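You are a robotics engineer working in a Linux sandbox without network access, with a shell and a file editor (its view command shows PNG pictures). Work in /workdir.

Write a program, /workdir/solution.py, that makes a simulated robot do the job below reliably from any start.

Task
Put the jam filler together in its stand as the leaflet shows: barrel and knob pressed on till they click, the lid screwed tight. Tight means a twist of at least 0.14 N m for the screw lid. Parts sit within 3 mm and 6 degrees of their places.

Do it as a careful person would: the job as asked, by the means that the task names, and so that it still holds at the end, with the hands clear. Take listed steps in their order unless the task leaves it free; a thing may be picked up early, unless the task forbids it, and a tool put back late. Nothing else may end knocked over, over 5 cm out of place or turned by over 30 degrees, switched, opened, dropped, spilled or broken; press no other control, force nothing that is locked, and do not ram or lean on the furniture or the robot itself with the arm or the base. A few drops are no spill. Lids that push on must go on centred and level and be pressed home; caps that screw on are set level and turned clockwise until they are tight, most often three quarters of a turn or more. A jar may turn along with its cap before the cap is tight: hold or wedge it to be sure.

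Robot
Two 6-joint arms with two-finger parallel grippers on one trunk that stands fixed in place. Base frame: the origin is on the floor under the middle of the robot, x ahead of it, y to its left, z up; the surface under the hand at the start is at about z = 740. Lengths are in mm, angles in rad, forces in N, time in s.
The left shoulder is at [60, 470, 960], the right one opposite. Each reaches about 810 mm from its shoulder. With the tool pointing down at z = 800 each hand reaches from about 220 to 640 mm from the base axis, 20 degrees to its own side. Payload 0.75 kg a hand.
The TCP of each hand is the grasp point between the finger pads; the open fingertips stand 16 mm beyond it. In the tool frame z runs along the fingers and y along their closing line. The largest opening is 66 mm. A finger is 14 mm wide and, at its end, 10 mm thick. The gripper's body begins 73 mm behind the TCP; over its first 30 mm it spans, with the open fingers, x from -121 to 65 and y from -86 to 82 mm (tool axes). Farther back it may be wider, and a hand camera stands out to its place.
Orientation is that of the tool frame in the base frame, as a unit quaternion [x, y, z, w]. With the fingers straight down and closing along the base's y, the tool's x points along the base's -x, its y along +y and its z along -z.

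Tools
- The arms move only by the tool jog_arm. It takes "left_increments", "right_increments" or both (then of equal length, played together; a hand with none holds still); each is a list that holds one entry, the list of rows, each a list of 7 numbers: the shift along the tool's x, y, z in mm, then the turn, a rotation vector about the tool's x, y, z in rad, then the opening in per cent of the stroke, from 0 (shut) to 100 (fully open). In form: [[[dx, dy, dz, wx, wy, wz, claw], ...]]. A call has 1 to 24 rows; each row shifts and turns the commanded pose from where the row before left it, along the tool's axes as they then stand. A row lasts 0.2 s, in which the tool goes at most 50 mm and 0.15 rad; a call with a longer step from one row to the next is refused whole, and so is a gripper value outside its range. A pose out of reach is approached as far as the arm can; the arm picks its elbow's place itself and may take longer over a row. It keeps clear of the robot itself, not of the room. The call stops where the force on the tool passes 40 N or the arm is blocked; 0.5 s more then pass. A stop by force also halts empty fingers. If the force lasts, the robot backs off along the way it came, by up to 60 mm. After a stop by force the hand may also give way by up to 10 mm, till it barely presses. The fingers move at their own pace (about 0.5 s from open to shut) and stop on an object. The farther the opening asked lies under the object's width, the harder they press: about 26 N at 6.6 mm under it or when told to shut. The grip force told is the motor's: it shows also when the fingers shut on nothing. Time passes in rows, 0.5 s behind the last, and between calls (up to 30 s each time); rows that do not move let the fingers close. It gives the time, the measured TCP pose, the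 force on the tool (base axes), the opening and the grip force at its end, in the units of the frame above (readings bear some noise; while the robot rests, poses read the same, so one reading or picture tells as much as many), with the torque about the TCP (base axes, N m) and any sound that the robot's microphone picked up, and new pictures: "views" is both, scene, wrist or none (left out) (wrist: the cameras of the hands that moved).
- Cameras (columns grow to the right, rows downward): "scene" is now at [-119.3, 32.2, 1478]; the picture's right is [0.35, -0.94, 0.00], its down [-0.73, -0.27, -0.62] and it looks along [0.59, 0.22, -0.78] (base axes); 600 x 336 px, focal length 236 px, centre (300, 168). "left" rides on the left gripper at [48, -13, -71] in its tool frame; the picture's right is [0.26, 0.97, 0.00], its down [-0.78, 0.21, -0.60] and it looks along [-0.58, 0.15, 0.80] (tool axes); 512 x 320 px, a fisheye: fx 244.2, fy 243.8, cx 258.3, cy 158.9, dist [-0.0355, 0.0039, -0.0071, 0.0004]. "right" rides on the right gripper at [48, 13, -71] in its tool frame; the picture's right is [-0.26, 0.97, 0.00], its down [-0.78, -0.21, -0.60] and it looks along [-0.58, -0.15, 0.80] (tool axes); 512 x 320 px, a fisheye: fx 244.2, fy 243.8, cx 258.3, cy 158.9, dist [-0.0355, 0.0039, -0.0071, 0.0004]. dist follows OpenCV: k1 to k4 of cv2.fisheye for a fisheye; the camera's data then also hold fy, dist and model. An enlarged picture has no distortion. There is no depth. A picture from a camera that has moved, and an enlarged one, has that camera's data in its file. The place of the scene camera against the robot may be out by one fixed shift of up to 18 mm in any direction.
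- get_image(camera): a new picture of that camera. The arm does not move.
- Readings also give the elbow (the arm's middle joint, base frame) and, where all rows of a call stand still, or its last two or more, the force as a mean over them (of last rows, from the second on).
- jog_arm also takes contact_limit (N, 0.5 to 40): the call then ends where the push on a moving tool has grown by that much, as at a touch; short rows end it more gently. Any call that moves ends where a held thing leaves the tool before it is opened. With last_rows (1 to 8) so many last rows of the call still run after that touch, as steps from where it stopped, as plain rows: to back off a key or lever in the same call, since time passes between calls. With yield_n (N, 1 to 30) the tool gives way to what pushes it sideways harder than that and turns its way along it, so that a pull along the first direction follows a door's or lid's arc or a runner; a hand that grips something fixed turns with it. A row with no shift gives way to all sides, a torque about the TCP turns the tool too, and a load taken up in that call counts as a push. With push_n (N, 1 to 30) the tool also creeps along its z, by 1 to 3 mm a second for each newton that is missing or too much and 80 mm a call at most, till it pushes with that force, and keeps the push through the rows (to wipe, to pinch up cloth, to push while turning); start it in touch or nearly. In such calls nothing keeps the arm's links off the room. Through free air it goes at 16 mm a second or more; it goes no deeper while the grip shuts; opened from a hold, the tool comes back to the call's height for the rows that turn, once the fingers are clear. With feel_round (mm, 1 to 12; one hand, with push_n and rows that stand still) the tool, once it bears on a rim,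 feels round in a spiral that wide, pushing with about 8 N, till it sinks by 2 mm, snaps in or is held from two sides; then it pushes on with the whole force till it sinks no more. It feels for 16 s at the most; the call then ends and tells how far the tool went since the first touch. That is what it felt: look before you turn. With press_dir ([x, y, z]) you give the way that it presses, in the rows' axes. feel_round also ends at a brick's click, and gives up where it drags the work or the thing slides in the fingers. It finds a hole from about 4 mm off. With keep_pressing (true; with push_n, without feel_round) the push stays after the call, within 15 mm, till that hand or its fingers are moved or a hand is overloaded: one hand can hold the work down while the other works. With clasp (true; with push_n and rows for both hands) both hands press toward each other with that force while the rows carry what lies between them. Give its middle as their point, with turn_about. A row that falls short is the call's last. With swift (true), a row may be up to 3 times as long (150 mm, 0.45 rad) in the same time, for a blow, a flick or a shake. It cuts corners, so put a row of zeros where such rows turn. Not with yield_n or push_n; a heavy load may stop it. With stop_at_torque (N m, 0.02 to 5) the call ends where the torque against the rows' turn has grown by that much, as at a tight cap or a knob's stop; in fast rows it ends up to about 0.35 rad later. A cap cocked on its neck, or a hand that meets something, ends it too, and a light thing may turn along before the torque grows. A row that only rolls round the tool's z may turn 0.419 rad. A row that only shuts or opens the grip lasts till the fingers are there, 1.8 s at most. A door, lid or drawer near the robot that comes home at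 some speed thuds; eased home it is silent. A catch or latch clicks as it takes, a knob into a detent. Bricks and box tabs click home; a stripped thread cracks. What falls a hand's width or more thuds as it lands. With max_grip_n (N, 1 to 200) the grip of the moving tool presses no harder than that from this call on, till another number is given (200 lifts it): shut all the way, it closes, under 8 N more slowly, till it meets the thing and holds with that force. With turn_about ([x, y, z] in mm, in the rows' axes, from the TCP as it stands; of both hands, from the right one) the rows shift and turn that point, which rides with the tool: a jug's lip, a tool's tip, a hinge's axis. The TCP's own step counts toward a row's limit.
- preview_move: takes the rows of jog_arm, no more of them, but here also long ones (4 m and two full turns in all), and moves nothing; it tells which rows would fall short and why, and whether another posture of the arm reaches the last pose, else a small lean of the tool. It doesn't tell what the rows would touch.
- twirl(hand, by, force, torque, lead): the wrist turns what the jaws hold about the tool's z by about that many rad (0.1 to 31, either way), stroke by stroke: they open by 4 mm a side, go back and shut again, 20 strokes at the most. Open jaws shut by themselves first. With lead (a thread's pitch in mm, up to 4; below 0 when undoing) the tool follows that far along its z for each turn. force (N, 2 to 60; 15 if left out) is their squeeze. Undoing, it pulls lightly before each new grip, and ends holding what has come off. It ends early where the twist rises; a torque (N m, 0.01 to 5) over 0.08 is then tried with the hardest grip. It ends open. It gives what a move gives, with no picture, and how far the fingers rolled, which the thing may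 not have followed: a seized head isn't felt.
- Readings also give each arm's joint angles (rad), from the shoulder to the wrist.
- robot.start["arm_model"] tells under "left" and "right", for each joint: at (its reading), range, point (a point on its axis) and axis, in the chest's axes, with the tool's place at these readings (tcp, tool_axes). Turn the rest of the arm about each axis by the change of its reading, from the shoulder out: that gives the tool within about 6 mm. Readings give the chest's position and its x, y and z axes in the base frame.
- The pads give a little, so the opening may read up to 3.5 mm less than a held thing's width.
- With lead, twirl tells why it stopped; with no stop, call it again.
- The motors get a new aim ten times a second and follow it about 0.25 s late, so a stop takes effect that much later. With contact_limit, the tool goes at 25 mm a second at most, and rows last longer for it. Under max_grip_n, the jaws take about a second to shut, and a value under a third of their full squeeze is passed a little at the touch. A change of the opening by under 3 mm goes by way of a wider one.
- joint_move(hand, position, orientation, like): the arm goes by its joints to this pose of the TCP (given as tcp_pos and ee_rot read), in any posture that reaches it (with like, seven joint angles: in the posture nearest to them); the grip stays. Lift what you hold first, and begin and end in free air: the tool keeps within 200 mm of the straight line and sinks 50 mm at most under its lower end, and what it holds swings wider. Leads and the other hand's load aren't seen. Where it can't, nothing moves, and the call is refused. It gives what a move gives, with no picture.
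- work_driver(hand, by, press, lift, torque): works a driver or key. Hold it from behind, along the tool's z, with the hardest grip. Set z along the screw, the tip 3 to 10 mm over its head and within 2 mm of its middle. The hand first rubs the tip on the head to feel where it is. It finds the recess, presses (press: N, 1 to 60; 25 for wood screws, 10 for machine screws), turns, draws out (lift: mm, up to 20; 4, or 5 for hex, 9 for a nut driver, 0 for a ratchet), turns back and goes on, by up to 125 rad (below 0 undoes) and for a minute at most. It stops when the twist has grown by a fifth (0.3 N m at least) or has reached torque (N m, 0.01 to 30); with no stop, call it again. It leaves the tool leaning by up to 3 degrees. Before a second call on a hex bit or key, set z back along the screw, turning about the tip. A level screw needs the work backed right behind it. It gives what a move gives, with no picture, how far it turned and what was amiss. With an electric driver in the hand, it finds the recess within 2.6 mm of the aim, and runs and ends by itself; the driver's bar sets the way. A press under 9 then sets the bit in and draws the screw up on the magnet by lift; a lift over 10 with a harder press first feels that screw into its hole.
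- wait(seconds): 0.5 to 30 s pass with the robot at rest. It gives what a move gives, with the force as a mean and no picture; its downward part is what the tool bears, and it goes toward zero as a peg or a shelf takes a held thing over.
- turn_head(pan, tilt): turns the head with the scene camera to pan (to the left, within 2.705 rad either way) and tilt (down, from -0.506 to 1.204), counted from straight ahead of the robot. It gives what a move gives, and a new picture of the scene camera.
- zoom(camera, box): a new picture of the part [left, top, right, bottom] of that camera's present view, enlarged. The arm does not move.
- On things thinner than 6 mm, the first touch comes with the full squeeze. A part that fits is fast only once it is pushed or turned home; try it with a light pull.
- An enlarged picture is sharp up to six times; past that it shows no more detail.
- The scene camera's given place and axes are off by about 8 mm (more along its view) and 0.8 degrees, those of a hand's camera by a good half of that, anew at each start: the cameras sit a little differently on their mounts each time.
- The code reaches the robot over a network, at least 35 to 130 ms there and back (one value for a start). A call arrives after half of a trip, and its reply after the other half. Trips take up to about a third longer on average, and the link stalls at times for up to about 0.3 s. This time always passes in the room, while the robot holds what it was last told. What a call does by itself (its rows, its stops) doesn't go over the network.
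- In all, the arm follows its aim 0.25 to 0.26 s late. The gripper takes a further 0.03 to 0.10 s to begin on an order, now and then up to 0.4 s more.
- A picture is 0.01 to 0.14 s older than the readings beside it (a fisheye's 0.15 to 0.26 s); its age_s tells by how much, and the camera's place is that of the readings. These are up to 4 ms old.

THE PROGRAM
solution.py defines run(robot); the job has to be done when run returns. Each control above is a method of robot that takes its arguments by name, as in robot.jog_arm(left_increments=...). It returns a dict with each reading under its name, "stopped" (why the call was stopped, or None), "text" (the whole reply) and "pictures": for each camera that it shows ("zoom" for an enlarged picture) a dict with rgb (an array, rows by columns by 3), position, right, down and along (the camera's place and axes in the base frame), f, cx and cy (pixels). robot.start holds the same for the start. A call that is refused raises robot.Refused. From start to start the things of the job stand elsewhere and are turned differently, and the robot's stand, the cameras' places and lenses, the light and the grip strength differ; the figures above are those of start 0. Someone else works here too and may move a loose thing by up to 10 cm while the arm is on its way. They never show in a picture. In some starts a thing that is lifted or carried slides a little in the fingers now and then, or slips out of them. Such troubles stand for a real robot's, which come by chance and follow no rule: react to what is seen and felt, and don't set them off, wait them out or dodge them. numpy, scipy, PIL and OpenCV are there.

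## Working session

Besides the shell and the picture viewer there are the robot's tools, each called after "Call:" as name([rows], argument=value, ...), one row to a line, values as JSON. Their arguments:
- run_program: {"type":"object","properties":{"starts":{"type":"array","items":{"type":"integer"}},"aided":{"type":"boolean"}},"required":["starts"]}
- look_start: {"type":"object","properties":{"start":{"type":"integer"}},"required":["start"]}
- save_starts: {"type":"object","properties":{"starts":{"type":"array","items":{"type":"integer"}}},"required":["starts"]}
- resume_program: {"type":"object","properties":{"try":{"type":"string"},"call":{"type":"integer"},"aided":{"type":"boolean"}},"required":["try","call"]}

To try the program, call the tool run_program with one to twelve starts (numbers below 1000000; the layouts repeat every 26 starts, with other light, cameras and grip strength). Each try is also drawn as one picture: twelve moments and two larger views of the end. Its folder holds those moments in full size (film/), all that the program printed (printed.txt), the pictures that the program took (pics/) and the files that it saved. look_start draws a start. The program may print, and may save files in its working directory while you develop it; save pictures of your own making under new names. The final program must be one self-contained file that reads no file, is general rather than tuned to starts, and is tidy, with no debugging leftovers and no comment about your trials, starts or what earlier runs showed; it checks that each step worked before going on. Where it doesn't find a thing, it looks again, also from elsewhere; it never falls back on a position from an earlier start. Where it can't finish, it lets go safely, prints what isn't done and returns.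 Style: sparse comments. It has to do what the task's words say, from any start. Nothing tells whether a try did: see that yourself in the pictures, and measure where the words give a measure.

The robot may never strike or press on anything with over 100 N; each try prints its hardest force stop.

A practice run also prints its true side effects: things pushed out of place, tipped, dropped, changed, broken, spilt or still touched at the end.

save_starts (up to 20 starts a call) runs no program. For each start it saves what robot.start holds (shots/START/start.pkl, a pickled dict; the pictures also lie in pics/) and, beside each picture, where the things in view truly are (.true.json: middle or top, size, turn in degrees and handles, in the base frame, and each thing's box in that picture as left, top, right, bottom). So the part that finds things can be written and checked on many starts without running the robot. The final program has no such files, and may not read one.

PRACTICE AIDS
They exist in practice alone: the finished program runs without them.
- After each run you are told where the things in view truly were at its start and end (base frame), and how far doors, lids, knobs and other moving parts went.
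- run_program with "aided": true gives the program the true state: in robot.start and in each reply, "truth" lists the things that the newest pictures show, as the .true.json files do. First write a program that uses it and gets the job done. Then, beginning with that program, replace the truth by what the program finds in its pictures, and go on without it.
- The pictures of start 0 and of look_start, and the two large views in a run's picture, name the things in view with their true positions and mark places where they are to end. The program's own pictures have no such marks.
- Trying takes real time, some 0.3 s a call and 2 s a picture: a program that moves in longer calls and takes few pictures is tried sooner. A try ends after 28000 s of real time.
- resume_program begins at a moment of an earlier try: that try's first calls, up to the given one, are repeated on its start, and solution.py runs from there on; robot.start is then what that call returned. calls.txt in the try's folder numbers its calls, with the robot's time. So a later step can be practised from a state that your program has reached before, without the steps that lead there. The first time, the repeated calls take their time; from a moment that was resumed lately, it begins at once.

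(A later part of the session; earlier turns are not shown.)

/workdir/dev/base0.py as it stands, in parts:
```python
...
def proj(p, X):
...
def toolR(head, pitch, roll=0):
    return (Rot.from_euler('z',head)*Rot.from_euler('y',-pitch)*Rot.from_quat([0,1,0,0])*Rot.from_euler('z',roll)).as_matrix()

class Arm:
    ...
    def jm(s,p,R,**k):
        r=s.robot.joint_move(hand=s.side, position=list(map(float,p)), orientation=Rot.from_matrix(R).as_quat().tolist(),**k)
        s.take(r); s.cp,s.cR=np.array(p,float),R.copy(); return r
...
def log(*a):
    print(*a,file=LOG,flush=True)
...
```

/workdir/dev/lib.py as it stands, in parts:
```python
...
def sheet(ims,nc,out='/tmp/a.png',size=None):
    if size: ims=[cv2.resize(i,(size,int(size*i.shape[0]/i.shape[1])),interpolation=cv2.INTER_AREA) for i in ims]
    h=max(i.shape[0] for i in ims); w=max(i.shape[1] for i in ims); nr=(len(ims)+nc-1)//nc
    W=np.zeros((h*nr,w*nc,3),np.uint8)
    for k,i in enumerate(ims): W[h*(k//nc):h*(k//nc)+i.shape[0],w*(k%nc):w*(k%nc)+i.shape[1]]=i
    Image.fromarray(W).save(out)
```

View /workdir/start0/pics/000_scene.png

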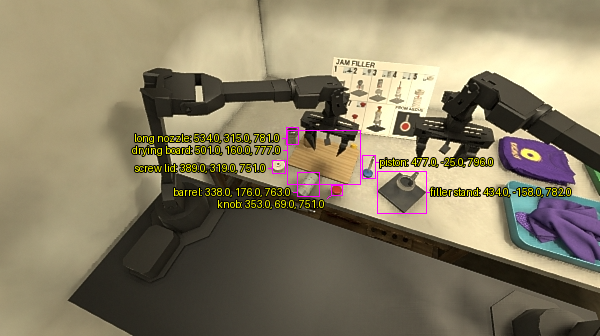

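```bash
cd /workdir; cat runs/009_start0/solution.py | tail -25; python3 - <<'E'
exec(open('dev/lib.py').read())
ims=[]
for s in (0,4,8,22):
    d=pickle.load(open(f'runs/009_start{s}/head.pkl','rb'))
    ims.append(d[0]['rgb']); print(d[0]['f'],d[0]['position'],[ (t['f'],t['cx'],t['cy']) for t in d[1]])
sheet(ims,2)
E
```

```text
    c=(d*d-UP*UP-FORE*FORE)/(2*UP*FORE)
    if abs(c)>1: return None
    e=np.arccos(c); a=np.arctan2(r,W[2])-np.arctan2(FORE*np.sin(e),UP+FORE*np.cos(e))
    q2=a-UPA; q3=e+UPA; M=(rz(h)@ry(q2+q3)).T@R
    return np.array([h,q2,q3,np.arctan2(M[1,2],M[0,2]),np.arccos(np.clip(M[2,2],-1,1)),np.arctan2(M[2,1],-M[2,0])])
def qread(arm):
    q=arm.q[[0,1,3,4,5,6]].copy()
    if arm.side=='left': q[[0,3,5]]*=-1
    return q
def run(robot):
    L=Arm(robot,'left'); R=Arm(robot,'right')
    L.jm([290,540,1080],toolR(0.3,0))
    R.jm([290,-540,1080],toolR(-0.3,0))
    r=robot.turn_head(pan=0.0,tilt=0.88)
    p=r['pictures']['scene']
    uv=proj(p,np.array([[x,y,z] for x in (255,720) for y in (-360,530) for z in (740,800)]))
    lo,hi=uv.min(0),uv.max(0); mid=np.round((lo+hi)/2); 
    k=int(np.ceil(max((hi-lo)/2/[25,14]))); w,h=25*k,14*k
    tiles=[]
    for j in (-1,0):
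        for i in (-1,0):
            z=robot.zoom(camera='scene',box=[int(mid[0]+i*w),int(mid[1]+j*h),int(mid[0]+i*w+w),int(mid[1]+j*h+h)])
            tiles.append(z['pictures']['zoom'])
    log(lo,hi,k,[(t['f'],t['cx'],t['cy']) for t in tiles],p['position'],p['f'])
    pickle.dump((p,tiles,r['truth'],z.get('truth')),open('head.pkl','wb'))
236.1 [-112.2   -0.2 1479.6] [(944.2, 708.0, 320.0), (944.2, 108.0, 320.0), (944.2, 708.0, -16.0), (944.2, 108.0, -16.0)]
202.7 [-112.1   -0.2 1479.8] [(972.9, 710.4, 316.8), (972.9, 110.4, 316.8), (972.9, 710.4, -19.2), (972.9, 110.4, -19.2)]
220.2 [-112.1    0.1 1479.7] [(880.7, 700.0, 320.0), (880.7, 100.0, 320.0), (880.7, 700.0, -16.0), (880.7, 100.0, -16.0)]
239.9 [-112.3    0.2 1479.6] [(959.5, 708.0, 320.0), (959.5, 108.0, 320.0), (959.5, 708.0, -16.0), (959.5, 108.0, -16.0)]
```

View /tmp/a.png

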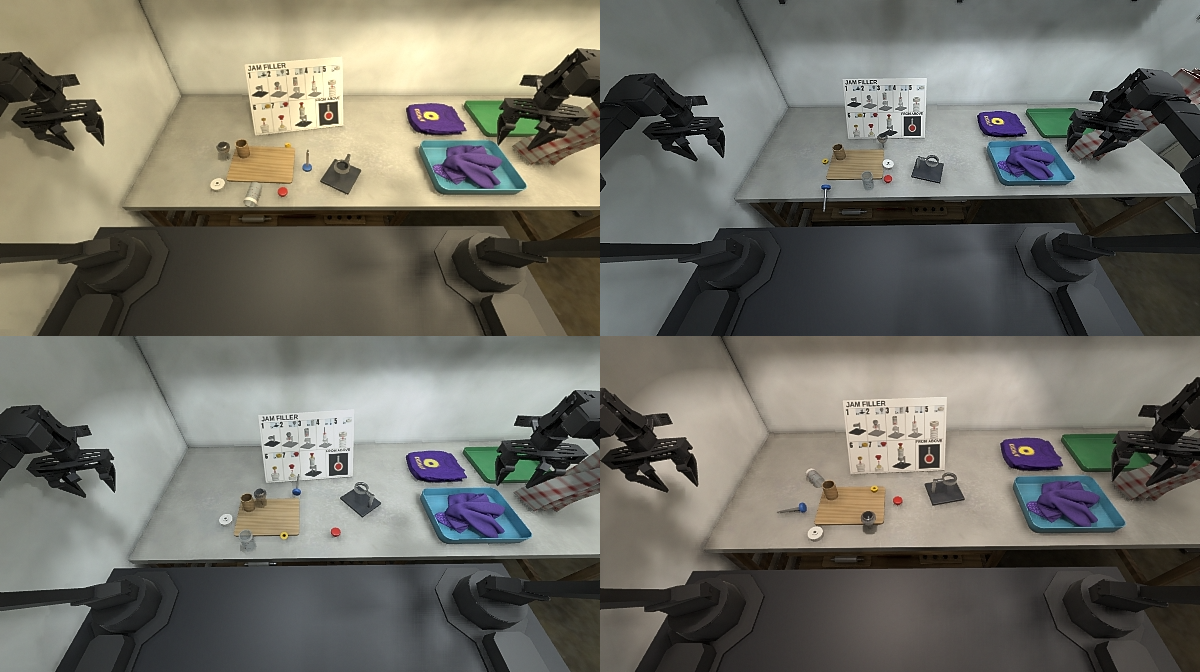

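```bash
cd /workdir; cat > /tmp/e.py <<'E'
def run(robot):
    L=Arm(robot,'left'); R=Arm(robot,'right')
    L.jm([290,540,1080],toolR(0.3,0))
    R.jm([290,-540,1080],toolR(-0.3,0))
    r=robot.turn_head(pan=0.05,tilt=0.88)
    p=r['pictures']['scene']
    uv=proj(p,np.array([[x,y,z] for x,z in ((230,740),(720,850)) for y in (-380,570)]))
    lo,hi=uv.min(0),uv.max(0); mid=np.round((lo+hi)/2); 
    k=max(4,int(np.ceil(max((hi-lo)/[75,28])))); w,h=25*k,14*k
    x0=int(mid[0]-1.5*w); y0=int(mid[1]-h)
    tiles=[]
    for j in (0,1):
        for i in (0,1,2):
            z=robot.zoom(camera='scene',box=[x0+i*w,y0+j*h,x0+i*w+w,y0+j*h+h])
            tiles.append(z['pictures']['zoom'])
    log(lo,hi,k,[(t['f'],t['cx'],t['cy']) for t in tiles],p['position'],p['f'])
    pickle.dump((p,tiles,r['truth'],z.get('truth')),open('head.pkl','wb'))
E
cat dev/base0.py /tmp/e.py > solution.py
```

```text
(no output)
```

Call:
run_program(starts=[0,1,2,3,4,5,6,7,8,9,10,11], aided=true)

```text
start 0: the program ran to its end; ended at 6 s after 9 calls; force stops 0; side effects: none; picture: runs/012_start0/film.png
truly, at the start (base frame, mm): filler stand middle [434.0, -158.0, 782.0], turned -121.0 degrees; long nozzle middle [534.0, 315.0, 781.0], turned 104.0 degrees; piston middle [477.0, -25.0, 796.0], turned 44.0 degrees; stop collar middle [600.0, 58.0, 751.0], turned -106.0 degrees; barrel middle [338.0, 176.0, 763.0], turned 79.0 degrees; screw lid middle [389.0, 319.0, 751.0], turned 1.0 degrees; knob middle [353.0, 69.0, 751.0], turned 69.0 degrees; drying board middle [501.0, 160.0, 777.0], turned -93.0 degrees
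truly, at the end (base frame, mm): filler stand middle [434.0, -158.0, 782.0], turned -121.0 degrees; long nozzle middle [534.0, 315.0, 781.0], turned 104.0 degrees; piston middle [477.0, -25.0, 796.0], turned 44.0 degrees; stop collar middle [600.0, 58.0, 751.0], turned -106.0 degrees; barrel middle [338.0, 176.0, 763.0], turned 79.0 degrees; screw lid middle [389.0, 319.0, 751.0], turned 1.0 degrees; knob middle [353.0, 69.0, 751.0], turned 69.0 degrees

start 1: the program ran to its end; ended at 6 s after 9 calls; force stops 0; side effects: none; picture: runs/012_start1/film.png
truly, at the start (base frame, mm): filler stand middle [498.0, -99.0, 782.0], turned -91.0 degrees; long nozzle middle [531.0, 422.0, 781.0], turned 64.0 degrees; piston middle [409.0, 314.0, 805.0], turned -121.0 degrees; stop collar middle [374.0, 451.0, 746.0], turned 4.0 degrees; barrel middle [418.0, 155.0, 789.0], turned 10.0 degrees; screw lid middle [309.0, 190.0, 751.0], turned 38.0 degrees; knob middle [554.0, 76.0, 751.0], turned -31.0 degrees; drying board middle [440.0, 250.0, 777.0], turned -90.0 degrees
truly, at the end (base frame, mm): filler stand middle [498.0, -99.0, 782.0], turned -91.0 degrees; long nozzle middle [531.0, 422.0, 781.0], turned 64.0 degrees; piston middle [409.0, 314.0, 805.0], turned -121.0 degrees; stop collar middle [374.0, 451.0, 746.0], turned 4.0 degrees; barrel middle [418.0, 155.0, 789.0], turned 10.0 degrees; screw lid middle [309.0, 190.0, 751.0], turned 38.0 degrees; knob middle [554.0, 76.0, 751.0], turned -31.0 degrees

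start 2: the program ran to its end; ended at 6 s after 9 calls; force stops 0; side effects: none; picture: runs/012_start2/film.png
truly, at the start (base frame, mm): filler stand middle [344.0, 18.0, 782.0], turned -162.0 degrees; long nozzle middle [561.0, 303.0, 781.0], turned 37.0 degrees; piston middle [317.0, 232.0, 796.0], turned -161.0 degrees; stop collar middle [556.0, -51.0, 746.0], turned -162.0 degrees; barrel middle [558.0, 28.0, 780.0], turned 56.0 degrees; screw lid middle [306.0, 156.0, 751.0], turned -63.0 degrees; knob middle [526.0, 195.0, 760.0], turned 173.0 degrees; drying board middle [440.0, 250.0, 777.0], turned -90.0 degrees; filler leaflet middle [722.0, 106.0, 873.0], turned -91.0 degrees
truly, at the end (base frame, mm): filler stand middle [344.0, 18.0, 782.0], turned -162.0 degrees; long nozzle middle [561.0, 303.0, 781.0], turned 37.0 degrees; piston middle [317.0, 232.0, 796.0], turned -161.0 degrees; stop collar middle [556.0, -51.0, 746.0], turned -162.0 degrees; barrel middle [558.0, 28.0, 780.0], turned 56.0 degrees; screw lid middle [306.0, 156.0, 751.0], turned -63.0 degrees; knob middle [526.0, 195.0, 760.0], turned 173.0 degrees

start 3: the program ran to its end; ended at 6 s after 9 calls; force stops 0; side effects: none; picture: runs/012_start3/film.png
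truly, at the start (base frame, mm): filler stand middle [369.0, -191.0, 782.0], turned 169.0 degrees; long nozzle middle [314.0, 339.0, 781.0], turned 113.0 degrees; piston middle [395.0, 273.0, 805.0], turned 102.0 degrees; stop collar middle [453.0, 434.0, 754.0], turned -29.0 degrees; barrel middle [505.0, 20.0, 780.0], turned 25.0 degrees; screw lid middle [350.0, 118.0, 751.0], turned -93.0 degrees; knob middle [520.0, 108.0, 751.0], turned -161.0 degrees; drying board middle [440.0, 300.0, 777.0], turned -90.0 degrees
truly, at the end (base frame, mm): filler stand middle [369.0, -191.0, 782.0], turned 169.0 degrees; long nozzle middle [314.0, 339.0, 781.0], turned 113.0 degrees; piston middle [395.0, 273.0, 805.0], turned 102.0 degrees; stop collar middle [453.0, 434.0, 754.0], turned -29.0 degrees; barrel middle [505.0, 20.0, 780.0], turned 25.0 degrees; screw lid middle [350.0, 118.0, 751.0], turned -93.0 degrees; knob middle [520.0, 108.0, 751.0], turned -161.0 degrees; drying board middle [440.0, 300.0, 777.0], turned -90.0 degrees

start 4: the program ran to its end; ended at 6 s after 9 calls; force stops 0; side effects: none; picture: runs/012_start4/film.png
truly, at the start (base frame, mm): filler stand middle [491.0, -142.0, 782.0], turned -17.0 degrees; long nozzle middle [658.0, 75.0, 781.0], turned -42.0 degrees; piston middle [346.0, 312.0, 744.0], turned 118.0 degrees; stop collar middle [557.0, 357.0, 746.0], turned 151.0 degrees; barrel middle [408.0, 130.0, 780.0], turned -111.0 degrees; screw lid middle [524.0, 47.0, 756.0], turned -93.0 degrees; knob middle [436.0, 45.0, 751.0], turned 90.0 degrees; drying board middle [540.0, 200.0, 777.0], turned -90.0 degrees
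truly, at the end (base frame, mm): filler stand middle [491.0, -142.0, 782.0], turned -17.0 degrees; long nozzle middle [658.0, 75.0, 781.0], turned -42.0 degrees; piston middle [346.0, 312.0, 744.0], turned 118.0 degrees; stop collar middle [557.0, 357.0, 746.0], turned 151.0 degrees; barrel middle [408.0, 130.0, 780.0], turned -111.0 degrees; screw lid middle [524.0, 47.0, 756.0], turned -93.0 degrees; knob middle [436.0, 45.0, 751.0], turned 90.0 degrees

start 5: the program ran to its end; ended at 6 s after 9 calls; force stops 0; side effects: none; picture: runs/012_start5/film.png
truly, at the start (base frame, mm): filler stand middle [522.0, -222.0, 782.0], turned -113.0 degrees; long nozzle middle [496.0, 152.0, 790.0], turned 34.0 degrees; piston middle [593.0, 177.0, 796.0], turned 144.0 degrees; stop collar middle [538.0, 2.0, 746.0], turned -146.0 degrees; barrel middle [436.0, 385.0, 780.0], turned -16.0 degrees; screw lid middle [312.0, 216.0, 751.0], turned 32.0 degrees; knob middle [375.0, 129.0, 760.0], turned 140.0 degrees; drying board middle [440.0, 200.0, 777.0], turned -90.0 degrees
truly, at the end (base frame, mm): filler stand middle [522.0, -222.0, 782.0], turned -113.0 degrees; long nozzle middle [496.0, 152.0, 790.0], turned 34.0 degrees; piston middle [593.0, 177.0, 796.0], turned 144.0 degrees; stop collar middle [538.0, 2.0, 746.0], turned -146.0 degrees; barrel middle [436.0, 385.0, 780.0], turned -16.0 degrees; screw lid middle [312.0, 216.0, 751.0], turned 32.0 degrees; knob middle [375.0, 129.0, 760.0], turned 140.0 degrees

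start 6: the program ran to its end; ended at 6 s after 9 calls; force stops 0; side effects: none; picture: runs/012_start6/film.png
truly, at the start (base frame, mm): filler stand middle [418.0, -115.0, 782.0], turned -152.0 degrees; long nozzle middle [310.0, 131.0, 781.0], turned 8.0 degrees; piston middle [519.0, 110.0, 805.0], turned -105.0 degrees; stop collar middle [445.0, 150.0, 755.0], turned 65.0 degrees; barrel middle [471.0, 239.0, 789.0], turned -142.0 degrees; screw lid middle [449.0, 343.0, 757.0], turned 68.0 degrees; knob middle [335.0, 42.0, 751.0], turned -37.0 degrees; drying board middle [440.0, 200.0, 777.0], turned -90.0 degrees
truly, at the end (base frame, mm): filler stand middle [418.0, -115.0, 782.0], turned -152.0 degrees; long nozzle middle [310.0, 131.0, 781.0], turned 8.0 degrees; piston middle [519.0, 110.0, 805.0], turned -105.0 degrees; stop collar middle [445.0, 150.0, 755.0], turned 65.0 degrees; barrel middle [471.0, 239.0, 789.0], turned -142.0 degrees; screw lid middle [449.0, 343.0, 757.0], turned 68.0 degrees; knob middle [335.0, 42.0, 751.0], turned -37.0 degrees

start 7: the program ran to its end; ended at 7 s after 9 calls; force stops 0; side effects: none; picture: runs/012_start7/film.png
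truly, at the start (base frame, mm): filler stand middle [382.0, -123.0, 782.0], turned -71.0 degrees; long nozzle middle [490.0, 231.0, 790.0], turned 30.0 degrees; piston middle [342.0, 41.0, 796.0], turned -85.0 degrees; stop collar middle [466.0, 399.0, 746.0], turned -19.0 degrees; barrel middle [603.0, 155.0, 763.0], turned -87.0 degrees; screw lid middle [299.0, 156.0, 751.0], turned 92.0 degrees; knob middle [525.0, 78.0, 760.0], turned -97.0 degrees; drying board middle [440.0, 200.0, 777.0], turned -90.0 degrees
truly, at the end (base frame, mm): filler stand middle [382.0, -123.0, 782.0], turned -71.0 degrees; long nozzle middle [490.0, 231.0, 790.0], turned 30.0 degrees; piston middle [342.0, 41.0, 796.0], turned -85.0 degrees; stop collar middle [466.0, 399.0, 746.0], turned -19.0 degrees; barrel middle [603.0, 155.0, 763.0], turned -87.0 degrees; screw lid middle [299.0, 156.0, 751.0], turned 92.0 degrees; knob middle [525.0, 78.0, 760.0], turned -97.0 degrees

start 8: the program ran to its end; ended at 5 s after 9 calls; force stops 0; side effects: none; picture: runs/012_start8/film.png
truly, at the start (base frame, mm): filler stand middle [514.0, -247.0, 782.0], turned 127.0 degrees; long nozzle middle [502.0, 180.0, 790.0], turned 32.0 degrees; piston middle [610.0, 27.0, 766.0], turned -62.0 degrees; stop collar middle [339.0, 79.0, 753.0], turned -119.0 degrees; barrel middle [302.0, 210.0, 780.0], turned 16.0 degrees; screw lid middle [420.0, 322.0, 751.0], turned -24.0 degrees; knob middle [349.0, -121.0, 751.0], turned 106.0 degrees; drying board middle [440.0, 150.0, 777.0], turned -90.0 degrees; filler leaflet middle [751.0, -22.0, 873.0], turned -86.0 degrees
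truly, at the end (base frame, mm): filler stand middle [514.0, -247.0, 782.0], turned 127.0 degrees; long nozzle middle [502.0, 180.0, 790.0], turned 32.0 degrees; piston middle [610.0, 27.0, 766.0], turned -62.0 degrees; stop collar middle [339.0, 79.0, 753.0], turned -119.0 degrees; barrel middle [302.0, 210.0, 780.0], turned 16.0 degrees; screw lid middle [420.0, 322.0, 751.0], turned -24.0 degrees; knob middle [349.0, -121.0, 751.0], turned 106.0 degrees

start 9: the program ran to its end; ended at 6 s after 9 calls; force stops 0; side effects: none; picture: runs/012_start9/film.png
truly, at the start (base frame, mm): filler stand middle [487.0, -129.0, 782.0], turned -100.0 degrees; long nozzle middle [565.0, 253.0, 781.0], turned 149.0 degrees; piston middle [583.0, 140.0, 796.0], turned -153.0 degrees; stop collar middle [408.0, 82.0, 755.0], turned 165.0 degrees; barrel middle [308.0, 235.0, 780.0], turned -115.0 degrees; screw lid middle [300.0, 122.0, 751.0], turned 78.0 degrees; knob middle [383.0, 25.0, 751.0], turned 19.0 degrees; drying board middle [440.0, 200.0, 777.0], turned -90.0 degrees; filler leaflet middle [737.0, 69.0, 873.0], turned -86.0 degrees
truly, at the end (base frame, mm): filler stand middle [487.0, -129.0, 782.0], turned -100.0 degrees; long nozzle middle [565.0, 253.0, 781.0], turned 149.0 degrees; piston middle [583.0, 140.0, 796.0], turned -153.0 degrees; stop collar middle [408.0, 82.0, 755.0], turned 165.0 degrees; barrel middle [308.0, 235.0, 780.0], turned -115.0 degrees; screw lid middle [300.0, 122.0, 751.0], turned 78.0 degrees; knob middle [383.0, 25.0, 751.0], turned 19.0 degrees

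start 10: the program ran to its end; ended at 6 s after 9 calls; force stops 0; side effects: none; picture: runs/012_start10/film.png
truly, at the start (base frame, mm): filler stand middle [495.0, -201.0, 782.0], turned 97.0 degrees; long nozzle middle [312.0, 196.0, 781.0], turned -64.0 degrees; piston middle [496.0, -22.0, 796.0], turned 100.0 degrees; stop collar middle [474.0, 347.0, 746.0], turned -50.0 degrees; barrel middle [310.0, 90.0, 780.0], turned 156.0 degrees; screw lid middle [473.0, 182.0, 760.0], turned -107.0 degrees; knob middle [569.0, 187.0, 751.0], turned 129.0 degrees; drying board middle [440.0, 150.0, 777.0], turned -90.0 degrees; filler leaflet middle [741.0, 31.0, 873.0], turned -84.0 degrees
truly, at the end (base frame, mm): filler stand middle [495.0, -201.0, 782.0], turned 97.0 degrees; long nozzle middle [312.0, 196.0, 781.0], turned -64.0 degrees; piston middle [496.0, -22.0, 796.0], turned 100.0 degrees; stop collar middle [474.0, 347.0, 746.0], turned -50.0 degrees; barrel middle [310.0, 90.0, 780.0], turned 156.0 degrees; screw lid middle [473.0, 182.0, 760.0], turned -107.0 degrees; knob middle [569.0, 187.0, 751.0], turned 129.0 degrees

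start 11: the program ran to its end; ended at 6 s after 9 calls; force stops 0; side effects: none; picture: runs/012_start11/film.png
truly, at the start (base frame, mm): filler stand middle [396.0, -151.0, 782.0], turned -18.0 degrees; long nozzle middle [562.0, 194.0, 781.0], turned 28.0 degrees; piston middle [297.0, 81.0, 796.0], turned -98.0 degrees; stop collar middle [513.0, -232.0, 746.0], turned -62.0 degrees; barrel middle [584.0, 71.0, 780.0], turned 84.0 degrees; screw lid middle [295.0, 161.0, 751.0], turned -55.0 degrees; knob middle [509.0, -21.0, 751.0], turned -57.0 degrees; drying board middle [440.0, 150.0, 777.0], turned -90.0 degrees
truly, at the end (base frame, mm): filler stand middle [396.0, -151.0, 782.0], turned -18.0 degrees; long nozzle middle [562.0, 194.0, 781.0], turned 28.0 degrees; piston middle [297.0, 81.0, 796.0], turned -98.0 degrees; stop collar middle [513.0, -232.0, 746.0], turned -62.0 degrees; barrel middle [584.0, 71.0, 780.0], turned 84.0 degrees; screw lid middle [295.0, 161.0, 751.0], turned -55.0 degrees; knob middle [509.0, -21.0, 751.0], turned -57.0 degrees
```

Call:
run_program(starts=[12,13,14,16,17,18,19,20,21,22,23,25], aided=true)

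```text
start 12: the program ran to its end; ended at 6 s after 9 calls; force stops 0; side effects: none; picture: runs/013_start12/film.png
truly, at the start (base frame, mm): filler stand middle [510.0, -247.0, 782.0], turned -15.0 degrees; long nozzle middle [513.0, 299.0, 781.0], turned -117.0 degrees; piston middle [406.0, 60.0, 805.0], turned 62.0 degrees; stop collar middle [479.0, -34.0, 746.0], turned 40.0 degrees; barrel middle [607.0, 83.0, 763.0], turned -96.0 degrees; screw lid middle [425.0, 327.0, 751.0], turned -94.0 degrees; knob middle [367.0, 209.0, 760.0], turned -16.0 degrees; drying board middle [448.0, 138.0, 777.0], turned -91.0 degrees; filler leaflet middle [766.0, -22.0, 873.0], turned -91.0 degrees
truly, at the end (base frame, mm): filler stand middle [510.0, -247.0, 782.0], turned -15.0 degrees; long nozzle middle [513.0, 299.0, 781.0], turned -117.0 degrees; piston middle [406.0, 60.0, 805.0], turned 62.0 degrees; stop collar middle [479.0, -34.0, 746.0], turned 40.0 degrees; barrel middle [607.0, 83.0, 763.0], turned -96.0 degrees; screw lid middle [425.0, 327.0, 751.0], turned -94.0 degrees; knob middle [367.0, 209.0, 760.0], turned -16.0 degrees

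start 13: the program ran to its end; ended at 6 s after 9 calls; force stops 0; side effects: none; picture: runs/013_start13/film.png
truly, at the start (base frame, mm): filler stand middle [373.0, -199.0, 782.0], turned -17.0 degrees; long nozzle middle [562.0, 334.0, 781.0], turned 116.0 degrees; piston middle [338.0, -3.0, 796.0], turned -66.0 degrees; stop collar middle [567.0, 157.0, 746.0], turned -56.0 degrees; barrel middle [470.0, 78.0, 780.0], turned 30.0 degrees; screw lid middle [306.0, 141.0, 751.0], turned -52.0 degrees; knob middle [558.0, 52.0, 751.0], turned 173.0 degrees; drying board middle [440.0, 250.0, 777.0], turned -90.0 degrees; filler leaflet middle [742.0, 75.0, 873.0], turned -92.0 degrees
truly, at the end (base frame, mm): filler stand middle [373.0, -199.0, 782.0], turned -17.0 degrees; long nozzle middle [562.0, 334.0, 781.0], turned 116.0 degrees; piston middle [338.0, -3.0, 796.0], turned -66.0 degrees; stop collar middle [567.0, 157.0, 746.0], turned -56.0 degrees; barrel middle [470.0, 78.0, 780.0], turned 30.0 degrees; screw lid middle [306.0, 141.0, 751.0], turned -52.0 degrees; knob middle [558.0, 52.0, 751.0], turned 173.0 degrees

start 14: the program ran to its end; ended at 6 s after 9 calls; force stops 0; side effects: none; picture: runs/013_start14/film.png
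truly, at the start (base frame, mm): filler stand middle [530.0, -211.0, 782.0], turned -3.0 degrees; long nozzle middle [424.0, 126.0, 790.0], turned 143.0 degrees; piston middle [352.0, 222.0, 796.0], turned 82.0 degrees; stop collar middle [564.0, 79.0, 755.0], turned -121.0 degrees; barrel middle [428.0, 208.0, 789.0], turned 80.0 degrees; screw lid middle [466.0, 330.0, 751.0], turned -131.0 degrees; knob middle [497.0, 35.0, 760.0], turned 84.0 degrees; drying board middle [490.0, 150.0, 777.0], turned -90.0 degrees
truly, at the end (base frame, mm): filler stand middle [530.0, -211.0, 782.0], turned -3.0 degrees; long nozzle middle [424.0, 126.0, 790.0], turned 143.0 degrees; piston middle [352.0, 222.0, 796.0], turned 82.0 degrees; stop collar middle [564.0, 79.0, 755.0], turned -121.0 degrees; barrel middle [428.0, 208.0, 789.0], turned 80.0 degrees; screw lid middle [466.0, 330.0, 751.0], turned -131.0 degrees; knob middle [497.0, 35.0, 760.0], turned 84.0 degrees

start 16: the program ran to its end; ended at 6 s after 9 calls; force stops 0; side effects: none; picture: runs/013_start16/film.png
truly, at the start (base frame, mm): filler stand middle [513.0, -146.0, 782.0], turned 47.0 degrees; long nozzle middle [502.0, 215.0, 790.0], turned -74.0 degrees; piston middle [353.0, 273.0, 796.0], turned 29.0 degrees; stop collar middle [419.0, 87.0, 755.0], turned -22.0 degrees; barrel middle [580.0, 198.0, 789.0], turned 48.0 degrees; screw lid middle [357.0, 166.0, 751.0], turned 169.0 degrees; knob middle [527.0, 21.0, 751.0], turned -178.0 degrees; drying board middle [490.0, 200.0, 777.0], turned -90.0 degrees
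truly, at the end (base frame, mm): filler stand middle [513.0, -146.0, 782.0], turned 47.0 degrees; long nozzle middle [502.0, 215.0, 790.0], turned -74.0 degrees; piston middle [353.0, 273.0, 796.0], turned 29.0 degrees; stop collar middle [419.0, 87.0, 755.0], turned -22.0 degrees; barrel middle [580.0, 198.0, 789.0], turned 48.0 degrees; screw lid middle [357.0, 166.0, 751.0], turned 169.0 degrees; knob middle [527.0, 21.0, 751.0], turned -178.0 degrees

start 17: the program ran to its end; ended at 6 s after 9 calls; force stops 0; side effects: none; picture: runs/013_start17/film.png
truly, at the start (base frame, mm): filler stand middle [490.0, -160.0, 782.0], turned 143.0 degrees; long nozzle middle [352.0, 302.0, 781.0], turned -70.0 degrees; piston middle [358.0, 167.0, 796.0], turned -178.0 degrees; stop collar middle [459.0, 155.0, 755.0], turned 39.0 degrees; barrel middle [631.0, 250.0, 780.0], turned 22.0 degrees; screw lid middle [503.0, 328.0, 760.0], turned -3.0 degrees; knob middle [423.0, 319.0, 760.0], turned 1.0 degrees; drying board middle [490.0, 200.0, 777.0], turned -90.0 degrees
truly, at the end (base frame, mm): filler stand middle [490.0, -160.0, 782.0], turned 143.0 degrees; long nozzle middle [352.0, 302.0, 781.0], turned -70.0 degrees; piston middle [358.0, 167.0, 796.0], turned -178.0 degrees; stop collar middle [459.0, 155.0, 755.0], turned 39.0 degrees; barrel middle [631.0, 250.0, 780.0], turned 22.0 degrees; screw lid middle [503.0, 328.0, 760.0], turned -3.0 degrees; knob middle [423.0, 319.0, 760.0], turned 1.0 degrees

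start 18: the program ran to its end; ended at 6 s after 9 calls; force stops 0; side effects: none; picture: runs/013_start18/film.png
truly, at the start (base frame, mm): filler stand middle [494.0, -193.0, 782.0], turned 78.0 degrees; long nozzle middle [566.0, 238.0, 781.0], turned -62.0 degrees; piston middle [530.0, 146.0, 805.0], turned -64.0 degrees; stop collar middle [428.0, 54.0, 746.0], turned -88.0 degrees; barrel middle [369.0, 387.0, 780.0], turned -176.0 degrees; screw lid middle [615.0, 341.0, 751.0], turned -108.0 degrees; knob middle [320.0, 140.0, 755.0], turned -101.0 degrees; drying board middle [440.0, 200.0, 777.0], turned -90.0 degrees; filler leaflet middle [751.0, 63.0, 873.0], turned -96.0 degrees
truly, at the end (base frame, mm): filler stand middle [494.0, -193.0, 782.0], turned 78.0 degrees; long nozzle middle [566.0, 238.0, 781.0], turned -62.0 degrees; piston middle [530.0, 146.0, 805.0], turned -64.0 degrees; stop collar middle [428.0, 54.0, 746.0], turned -88.0 degrees; barrel middle [369.0, 387.0, 780.0], turned -176.0 degrees; screw lid middle [615.0, 341.0, 751.0], turned -108.0 degrees; knob middle [320.0, 140.0, 755.0], turned -101.0 degrees

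start 19: the program ran to its end; ended at 6 s after 9 calls; force stops 0; side effects: none; picture: runs/013_start19/film.png
truly, at the start (base frame, mm): filler stand middle [412.0, -145.0, 782.0], turned 26.0 degrees; long nozzle middle [568.0, 229.0, 781.0], turned -77.0 degrees; piston middle [423.0, 387.0, 796.0], turned 94.0 degrees; stop collar middle [489.0, 121.0, 755.0], turned 162.0 degrees; barrel middle [307.0, 1.0, 780.0], turned -25.0 degrees; screw lid middle [344.0, 376.0, 751.0], turned -77.0 degrees; knob middle [549.0, -16.0, 751.0], turned 4.0 degrees; drying board middle [457.0, 180.0, 777.0], turned -89.0 degrees
truly, at the end (base frame, mm): filler stand middle [412.0, -145.0, 782.0], turned 26.0 degrees; long nozzle middle [568.0, 229.0, 781.0], turned -77.0 degrees; piston middle [423.0, 387.0, 796.0], turned 94.0 degrees; stop collar middle [489.0, 121.0, 755.0], turned 162.0 degrees; barrel middle [307.0, 1.0, 780.0], turned -25.0 degrees; screw lid middle [344.0, 376.0, 751.0], turned -77.0 degrees; knob middle [549.0, -16.0, 751.0], turned 4.0 degrees

start 20: the program ran to its end; ended at 6 s after 9 calls; force stops 0; side effects: none; picture: runs/013_start20/film.png
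truly, at the start (base frame, mm): filler stand middle [407.0, -249.0, 782.0], turned -5.0 degrees; long nozzle middle [529.0, 151.0, 790.0], turned -14.0 degrees; piston middle [449.0, 196.0, 805.0], turned 130.0 degrees; stop collar middle [532.0, 267.0, 755.0], turned -13.0 degrees; barrel middle [301.0, 309.0, 780.0], turned 102.0 degrees; screw lid middle [316.0, 141.0, 751.0], turned -157.0 degrees; knob middle [477.0, -55.0, 751.0], turned 76.0 degrees; drying board middle [451.0, 136.0, 777.0], turned -88.0 degrees
truly, at the end (base frame, mm): filler stand middle [407.0, -249.0, 782.0], turned -5.0 degrees; long nozzle middle [529.0, 151.0, 790.0], turned -14.0 degrees; piston middle [449.0, 196.0, 805.0], turned 130.0 degrees; stop collar middle [532.0, 267.0, 755.0], turned -13.0 degrees; barrel middle [301.0, 309.0, 780.0], turned 102.0 degrees; screw lid middle [316.0, 141.0, 751.0], turned -157.0 degrees; knob middle [477.0, -55.0, 751.0], turned 76.0 degrees

start 21: the program ran to its end; ended at 6 s after 9 calls; force stops 0; side effects: none; picture: runs/013_start21/film.png
truly, at the start (base frame, mm): filler stand middle [508.0, -204.0, 782.0], turned 120.0 degrees; long nozzle middle [539.0, 76.0, 781.0], turned -100.0 degrees; piston middle [555.0, -51.0, 796.0], turned -15.0 degrees; stop collar middle [299.0, 113.0, 746.0], turned -44.0 degrees; barrel middle [537.0, 384.0, 780.0], turned -173.0 degrees; screw lid middle [397.0, 40.0, 760.0], turned 47.0 degrees; knob middle [601.0, 225.0, 751.0], turned -48.0 degrees; drying board middle [440.0, 150.0, 777.0], turned -90.0 degrees
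truly, at the end (base frame, mm): filler stand middle [508.0, -204.0, 782.0], turned 120.0 degrees; long nozzle middle [539.0, 76.0, 781.0], turned -100.0 degrees; piston middle [555.0, -51.0, 796.0], turned -15.0 degrees; stop collar middle [299.0, 113.0, 746.0], turned -44.0 degrees; barrel middle [537.0, 384.0, 780.0], turned -173.0 degrees; screw lid middle [397.0, 40.0, 760.0], turned 47.0 degrees; knob middle [601.0, 225.0, 751.0], turned -48.0 degrees

start 22: the program ran to its end; ended at 6 s after 9 calls; force stops 0; side effects: none; picture: runs/013_start22/film.png
truly, at the start (base frame, mm): filler stand middle [551.0, -173.0, 782.0], turned 12.0 degrees; long nozzle middle [379.0, 118.0, 781.0], turned -55.0 degrees; piston middle [462.0, 433.0, 752.0], turned 4.0 degrees; stop collar middle [563.0, 114.0, 755.0], turned -135.0 degrees; barrel middle [629.0, 373.0, 763.0], turned 133.0 degrees; screw lid middle [352.0, 312.0, 751.0], turned -90.0 degrees; knob middle [499.0, 17.0, 751.0], turned -20.0 degrees; drying board middle [490.0, 200.0, 777.0], turned -90.0 degrees; filler leaflet middle [770.0, 22.0, 873.0], turned -88.0 degrees
truly, at the end (base frame, mm): filler stand middle [551.0, -173.0, 782.0], turned 12.0 degrees; long nozzle middle [379.0, 118.0, 781.0], turned -55.0 degrees; piston middle [462.0, 433.0, 752.0], turned 4.0 degrees; stop collar middle [563.0, 114.0, 755.0], turned -135.0 degrees; barrel middle [629.0, 373.0, 763.0], turned 133.0 degrees; screw lid middle [352.0, 312.0, 751.0], turned -90.0 degrees; knob middle [499.0, 17.0, 751.0], turned -20.0 degrees

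start 23: the program ran to its end; ended at 6 s after 9 calls; force stops 0; side effects: none; picture: runs/013_start23/film.png
truly, at the start (base frame, mm): filler stand middle [375.0, -180.0, 782.0], turned -81.0 degrees; long nozzle middle [554.0, -24.0, 781.0], turned 4.0 degrees; piston middle [597.0, 175.0, 796.0], turned -141.0 degrees; stop collar middle [293.0, 330.0, 746.0], turned -174.0 degrees; barrel middle [465.0, 119.0, 789.0], turned -155.0 degrees; screw lid middle [389.0, 312.0, 760.0], turned 126.0 degrees; knob middle [476.0, 197.0, 760.0], turned -3.0 degrees; drying board middle [440.0, 200.0, 777.0], turned -90.0 degrees; filler leaflet middle [768.0, 87.0, 873.0], turned -91.0 degrees
truly, at the end (base frame, mm): filler stand middle [375.0, -180.0, 782.0], turned -81.0 degrees; long nozzle middle [554.0, -24.0, 781.0], turned 4.0 degrees; piston middle [597.0, 175.0, 796.0], turned -141.0 degrees; stop collar middle [293.0, 330.0, 746.0], turned -174.0 degrees; barrel middle [465.0, 119.0, 789.0], turned -155.0 degrees; screw lid middle [389.0, 312.0, 760.0], turned 126.0 degrees; knob middle [476.0, 197.0, 760.0], turned -3.0 degrees

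start 25: the program ran to its end; ended at 5 s after 9 calls; force stops 0; side effects: none; picture: runs/013_start25/film.png
truly, at the start (base frame, mm): filler stand middle [527.0, -148.0, 782.0], turned 103.0 degrees; long nozzle middle [564.0, 134.0, 790.0], turned 108.0 degrees; piston middle [356.0, 315.0, 796.0], turned 123.0 degrees; stop collar middle [464.0, 254.0, 755.0], turned -107.0 degrees; barrel middle [530.0, 334.0, 780.0], turned -63.0 degrees; screw lid middle [377.0, 169.0, 756.0], turned -79.0 degrees; knob middle [488.0, 52.0, 760.0], turned 110.0 degrees; drying board middle [490.0, 150.0, 777.0], turned -90.0 degrees
truly, at the end (base frame, mm): filler stand middle [527.0, -148.0, 782.0], turned 103.0 degrees; long nozzle middle [564.0, 134.0, 790.0], turned 108.0 degrees; piston middle [356.0, 315.0, 796.0], turned 123.0 degrees; stop collar middle [464.0, 254.0, 755.0], turned -107.0 degrees; barrel middle [530.0, 334.0, 780.0], turned -63.0 degrees; screw lid middle [377.0, 169.0, 756.0], turned -79.0 degrees; knob middle [488.0, 52.0, 760.0], turned 110.0 degrees
```

```bash
cd /workdir; cat >> dev/lib.py <<'E'
def mosaic(tiles):
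    rgb=np.vstack([np.hstack([t['rgb'] for t in tiles[3*j:3*j+3]]) for j in range(len(tiles)//3)])
    return dict(tiles[0],rgb=rgb)
def head(s):
    f=glob.glob(f'/workdir/runs/01[23]_start{s}/head.pkl')[0]
    p,tiles,tr,_=pickle.load(open(f,'rb')); return mosaic(tiles),{t['name']:t for t in tr},p
HEADS=[s for s in range(26) if s not in (15,24)]
E
python3 - <<'E'
exec(open('dev/lib.py').read())
ims=[]
for s in (0,4,18):
    m,t,p=head(s); print(m['f'],m['cx'],m['cy']); ims.append(m['rgb'][100:640,250:1650])
sheet(ims,1)
E
```

```text
1133.1 993.6 316.8
1216.1 996.0 318.0
1083.4 988.8 316.8
```

View /tmp/a.png

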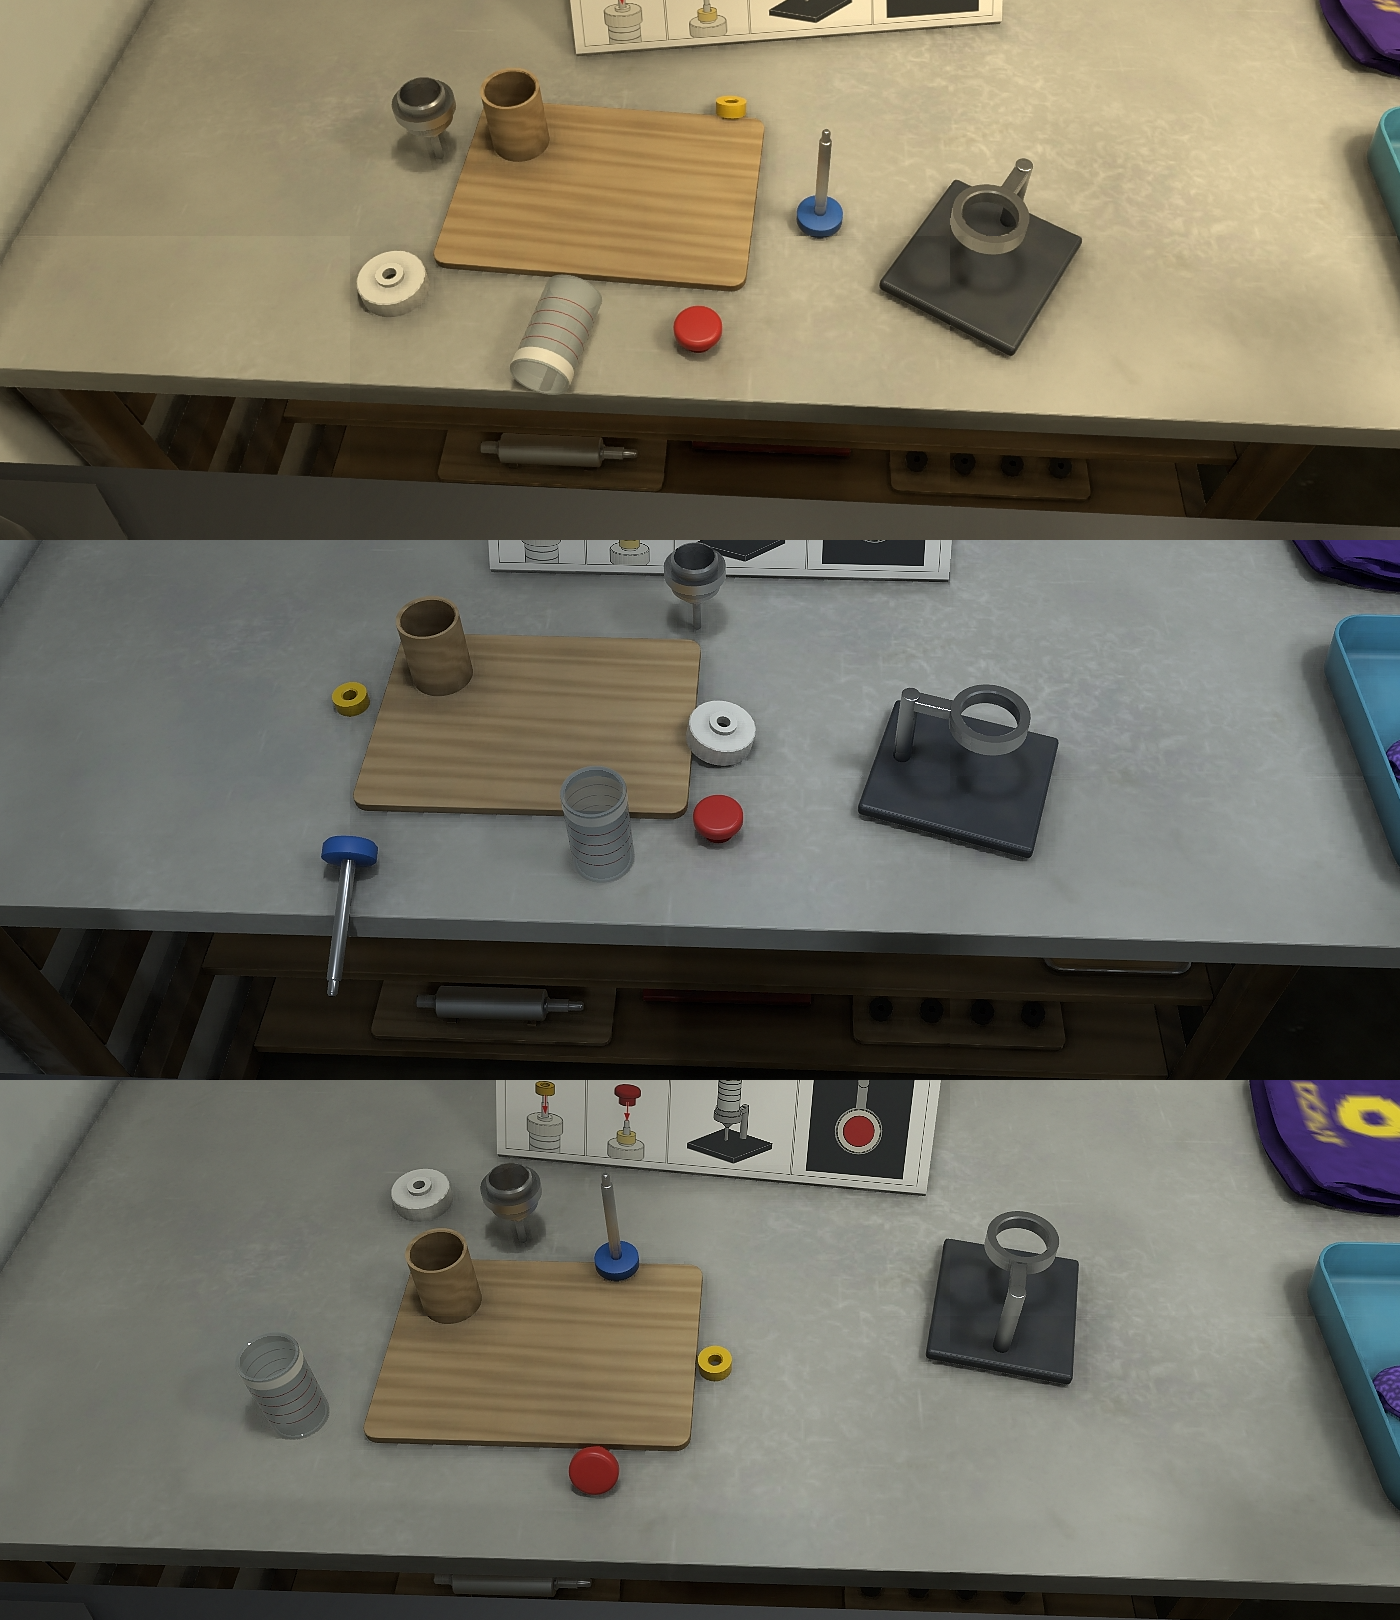

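```bash
cd /workdir; python3 - <<'E'
exec(open('dev/lib.py').read())
d=pickle.load(open('shots/0/start.pkl','rb'))
for k,v in d.items():
    if k not in('pictures','arm_model','text'): print(k,repr(v))
print({k:(v.tolist() if hasattr(v,'tolist') else v) for k,v in d['pictures']['left'].items() if k!='rgb'})
print(d['arm_model']['right'])
for s in range(26):
    t=[t for c in ['scene','right','left'] for t in json.load(open(f'shots/{s}/pics/000_{c}.true.json'))['things'] if t['name']=='filler stand'][0]
    p=np.array(t['centre'])+rot(Z*deg(t['yaw']))@[0,-12,0]
    print(s,round(np.hypot(p[0]-60,p[1]+470)),round(np.hypot(p[0]-60,p[1]-470)),end=' | ')
E
```

```text
stopped None
time 0.0
left_tcp_pos [330.4, 126.9, 984.9]
left_ee_rot [0.001, 1.0, 0.005, -0.003]
left_contact_force [0.2, 0.3, -0.8]
left_wrist_torque [0.02, -0.01, 0.01]
left_opening 65.8
left_gripper_force 0.1
left_joint angles [0.904, 0.29, 0.0, 1.433, 0.0, 1.431, 0.901]
left_elbow [145.1, 357.2, 1229.5]
right_tcp_pos [323.0, -145.2, 1048.1]
right_ee_rot [-0.001, 1.0, -0.004, -0.003]
right_contact_force [-0.2, 0.1, -0.1]
right_wrist_torque [-0.01, 0.0, 0.03]
right_opening 66.0
right_gripper_force 0.0
right_joint angles [0.89, 0.208, 0.0, 1.34, 0.0, 1.604, 0.888]
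right_elbow [137.7, -374.6, 1238.3]
chest position [0.0, -0.0, 959.9]
chest axes [[1.0, 0.0, 0.0], [0.0, 1.0, 0.0], [0.0, 0.0, 1.0]]
head pan, tilt [0.353, 0.897]
{'position': [283.4, 113.3, 1056.8], 'right': [-0.2542, 0.967, 0.0129], 'down': [0.781, 0.1973, 0.5926], 'along': [0.5705, 0.1607, -0.8055], 'f': 244.2, 'cx': 258.3, 'cy': 158.9, 'fy': 243.8, 'dist': [-0.0355, 0.0039, -0.0071, 0.0004], 'model': 'fisheye', 'age_s': 0.185}
{'at': [0.89012, 0.20839, 0.0, 1.34059, 0.00052, 1.60413, 0.8882], 'range': [[-3.05433, 3.05433], [-1.81514, 1.22173], [0.0, 0.0], [0.03491, 3.10669], [-3.05433, 3.05433], [-1.8326, 2.19911], [-3.05433, 3.05433]], 'point': [[60.0, -470.0, -48.1], [60.0, -470.0, 0.0], [60.0, -470.0, 0.0], [135.7, -376.5, 281.2], [261.6, -221.1, 285.6], [324.5, -143.4, 287.8], [323.7, -144.3, 183.0]], 'axis': [[0.0, 0.0, 1.0], [-0.7771, 0.6294, 0.0], [0.0, 0.0, 0.0], [-0.7771, 0.6294, 0.0], [0.6292, 0.7769, 0.0219], [-0.7771, 0.6294, 0.0005], [-0.0076, -0.0086, -0.9999]], 'slides': [False, False, False, False, False, False, False], 'tcp': [323.0, -145.1, 88.0], 'tool_axes': [[-1.0, -0.0011, 0.0068], [-0.0012, 1.0, -0.0086], [-0.0068, -0.0086, -0.9999]]}
0 483 720 | 1 565 711 | 2 573 522 | 3 426 720 | 4 532 756 | 5 517 822 | 6 508 674 | 7 463 673 | 8 518 848 | 9 539 727 | 10 522 805 | 11 453 714 | 12 494 855 | 13 404 748 | 14 530 837 | 15 586 554 | 16 559 776 | 17 542 759 | 18 523 801 | 19 476 721 | 20 404 809 | 21 533 810 | 22 570 820 | 23 418 719 | 24 499 725 | 25 578 780 | 
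```

```bash
cd /workdir; tail -22 runs/011_start15/solution.py; python3 - <<'E'
exec(open('dev/lib.py').read())
d=pickle.load(open('runs/011_start15/grip.pkl','rb'))
print(type(d),len(d))
for x in d if isinstance(d,list) else d.items():
    print([ (type(a).__name__ if not isinstance(a,(str,int,float)) else a) for a in x])
E
```

```text
    L=Arm(robot,'left'); R=Arm(robot,'right')
    L.jm([290,540,1080],toolR(0.3,0))
    r=robot.turn_head(pan=-0.2,tilt=0.75); hp=r['pictures']['scene']
    out=[]
    P=np.array([400,-60,1020.]); ray=P-hp['position']; ray/=np.linalg.norm(ray)
    z=np.cross([0,0,1],ray); z/=np.linalg.norm(z); z=z*0.8+0.6*np.cross(z,ray)*np.sign(np.cross(z,ray)[2])*-1
    for k,(xs,claw) in enumerate([(0,100),(1,100),(2,0),(3,100)]):
        a=[ray,np.cross(z,ray),-ray,-np.cross(z,ray)][xs]
        Rm=np.array([a,np.cross(z,a),z]).T
        try:
            R.jm(P,Rm); R.to(P+(P-R.p),claw=claw,hold=3)
        except Exception as e: log(k,e); continue
        u,v=proj(hp,R.p-R.R[:,2]*80)[0]
        zz=robot.zoom(camera='scene',box=[int(u-100),int(v-56),int(u+100),int(v+56)])
        out.append(('head',zz['pictures']['zoom'],R.p,R.R,R.open))
    for arm,P in ((R,[400,-230,1000]),(L,[380,520,960])):
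        arm.jm(P,toolR(0.3,0.2))
        for claw in (100,60,25,0):
            arm.to(arm.cp,claw=claw,hold=5)
            zz=robot.zoom(camera=arm.side,box=[146,50,370,274])
            out.append((arm.side,zz['pictures']['zoom'],arm.p,arm.R,arm.open))
    pickle.dump(out,open('grip.pkl','wb'))
<class 'list'> 12
['head', 'dict', 'ndarray', 'ndarray', 66.5]
['head', 'dict', 'ndarray', 'ndarray', 66.5]
['head', 'dict', 'ndarray', 'ndarray', 0.0]
['head', 'dict', 'ndarray', 'ndarray', 66.0]
['right', 'dict', 'ndarray', 'ndarray', 66.0]
['right', 'dict', 'ndarray', 'ndarray', 40.0]
['right', 'dict', 'ndarray', 'ndarray', 17.4]
['right', 'dict', 'ndarray', 'ndarray', 0.1]
['left', 'dict', 'ndarray', 'ndarray', 65.8]
['left', 'dict', 'ndarray', 'ndarray', 40.0]
['left', 'dict', 'ndarray', 'ndarray', 17.2]
['left', 'dict', 'ndarray', 'ndarray', 0.0]
```

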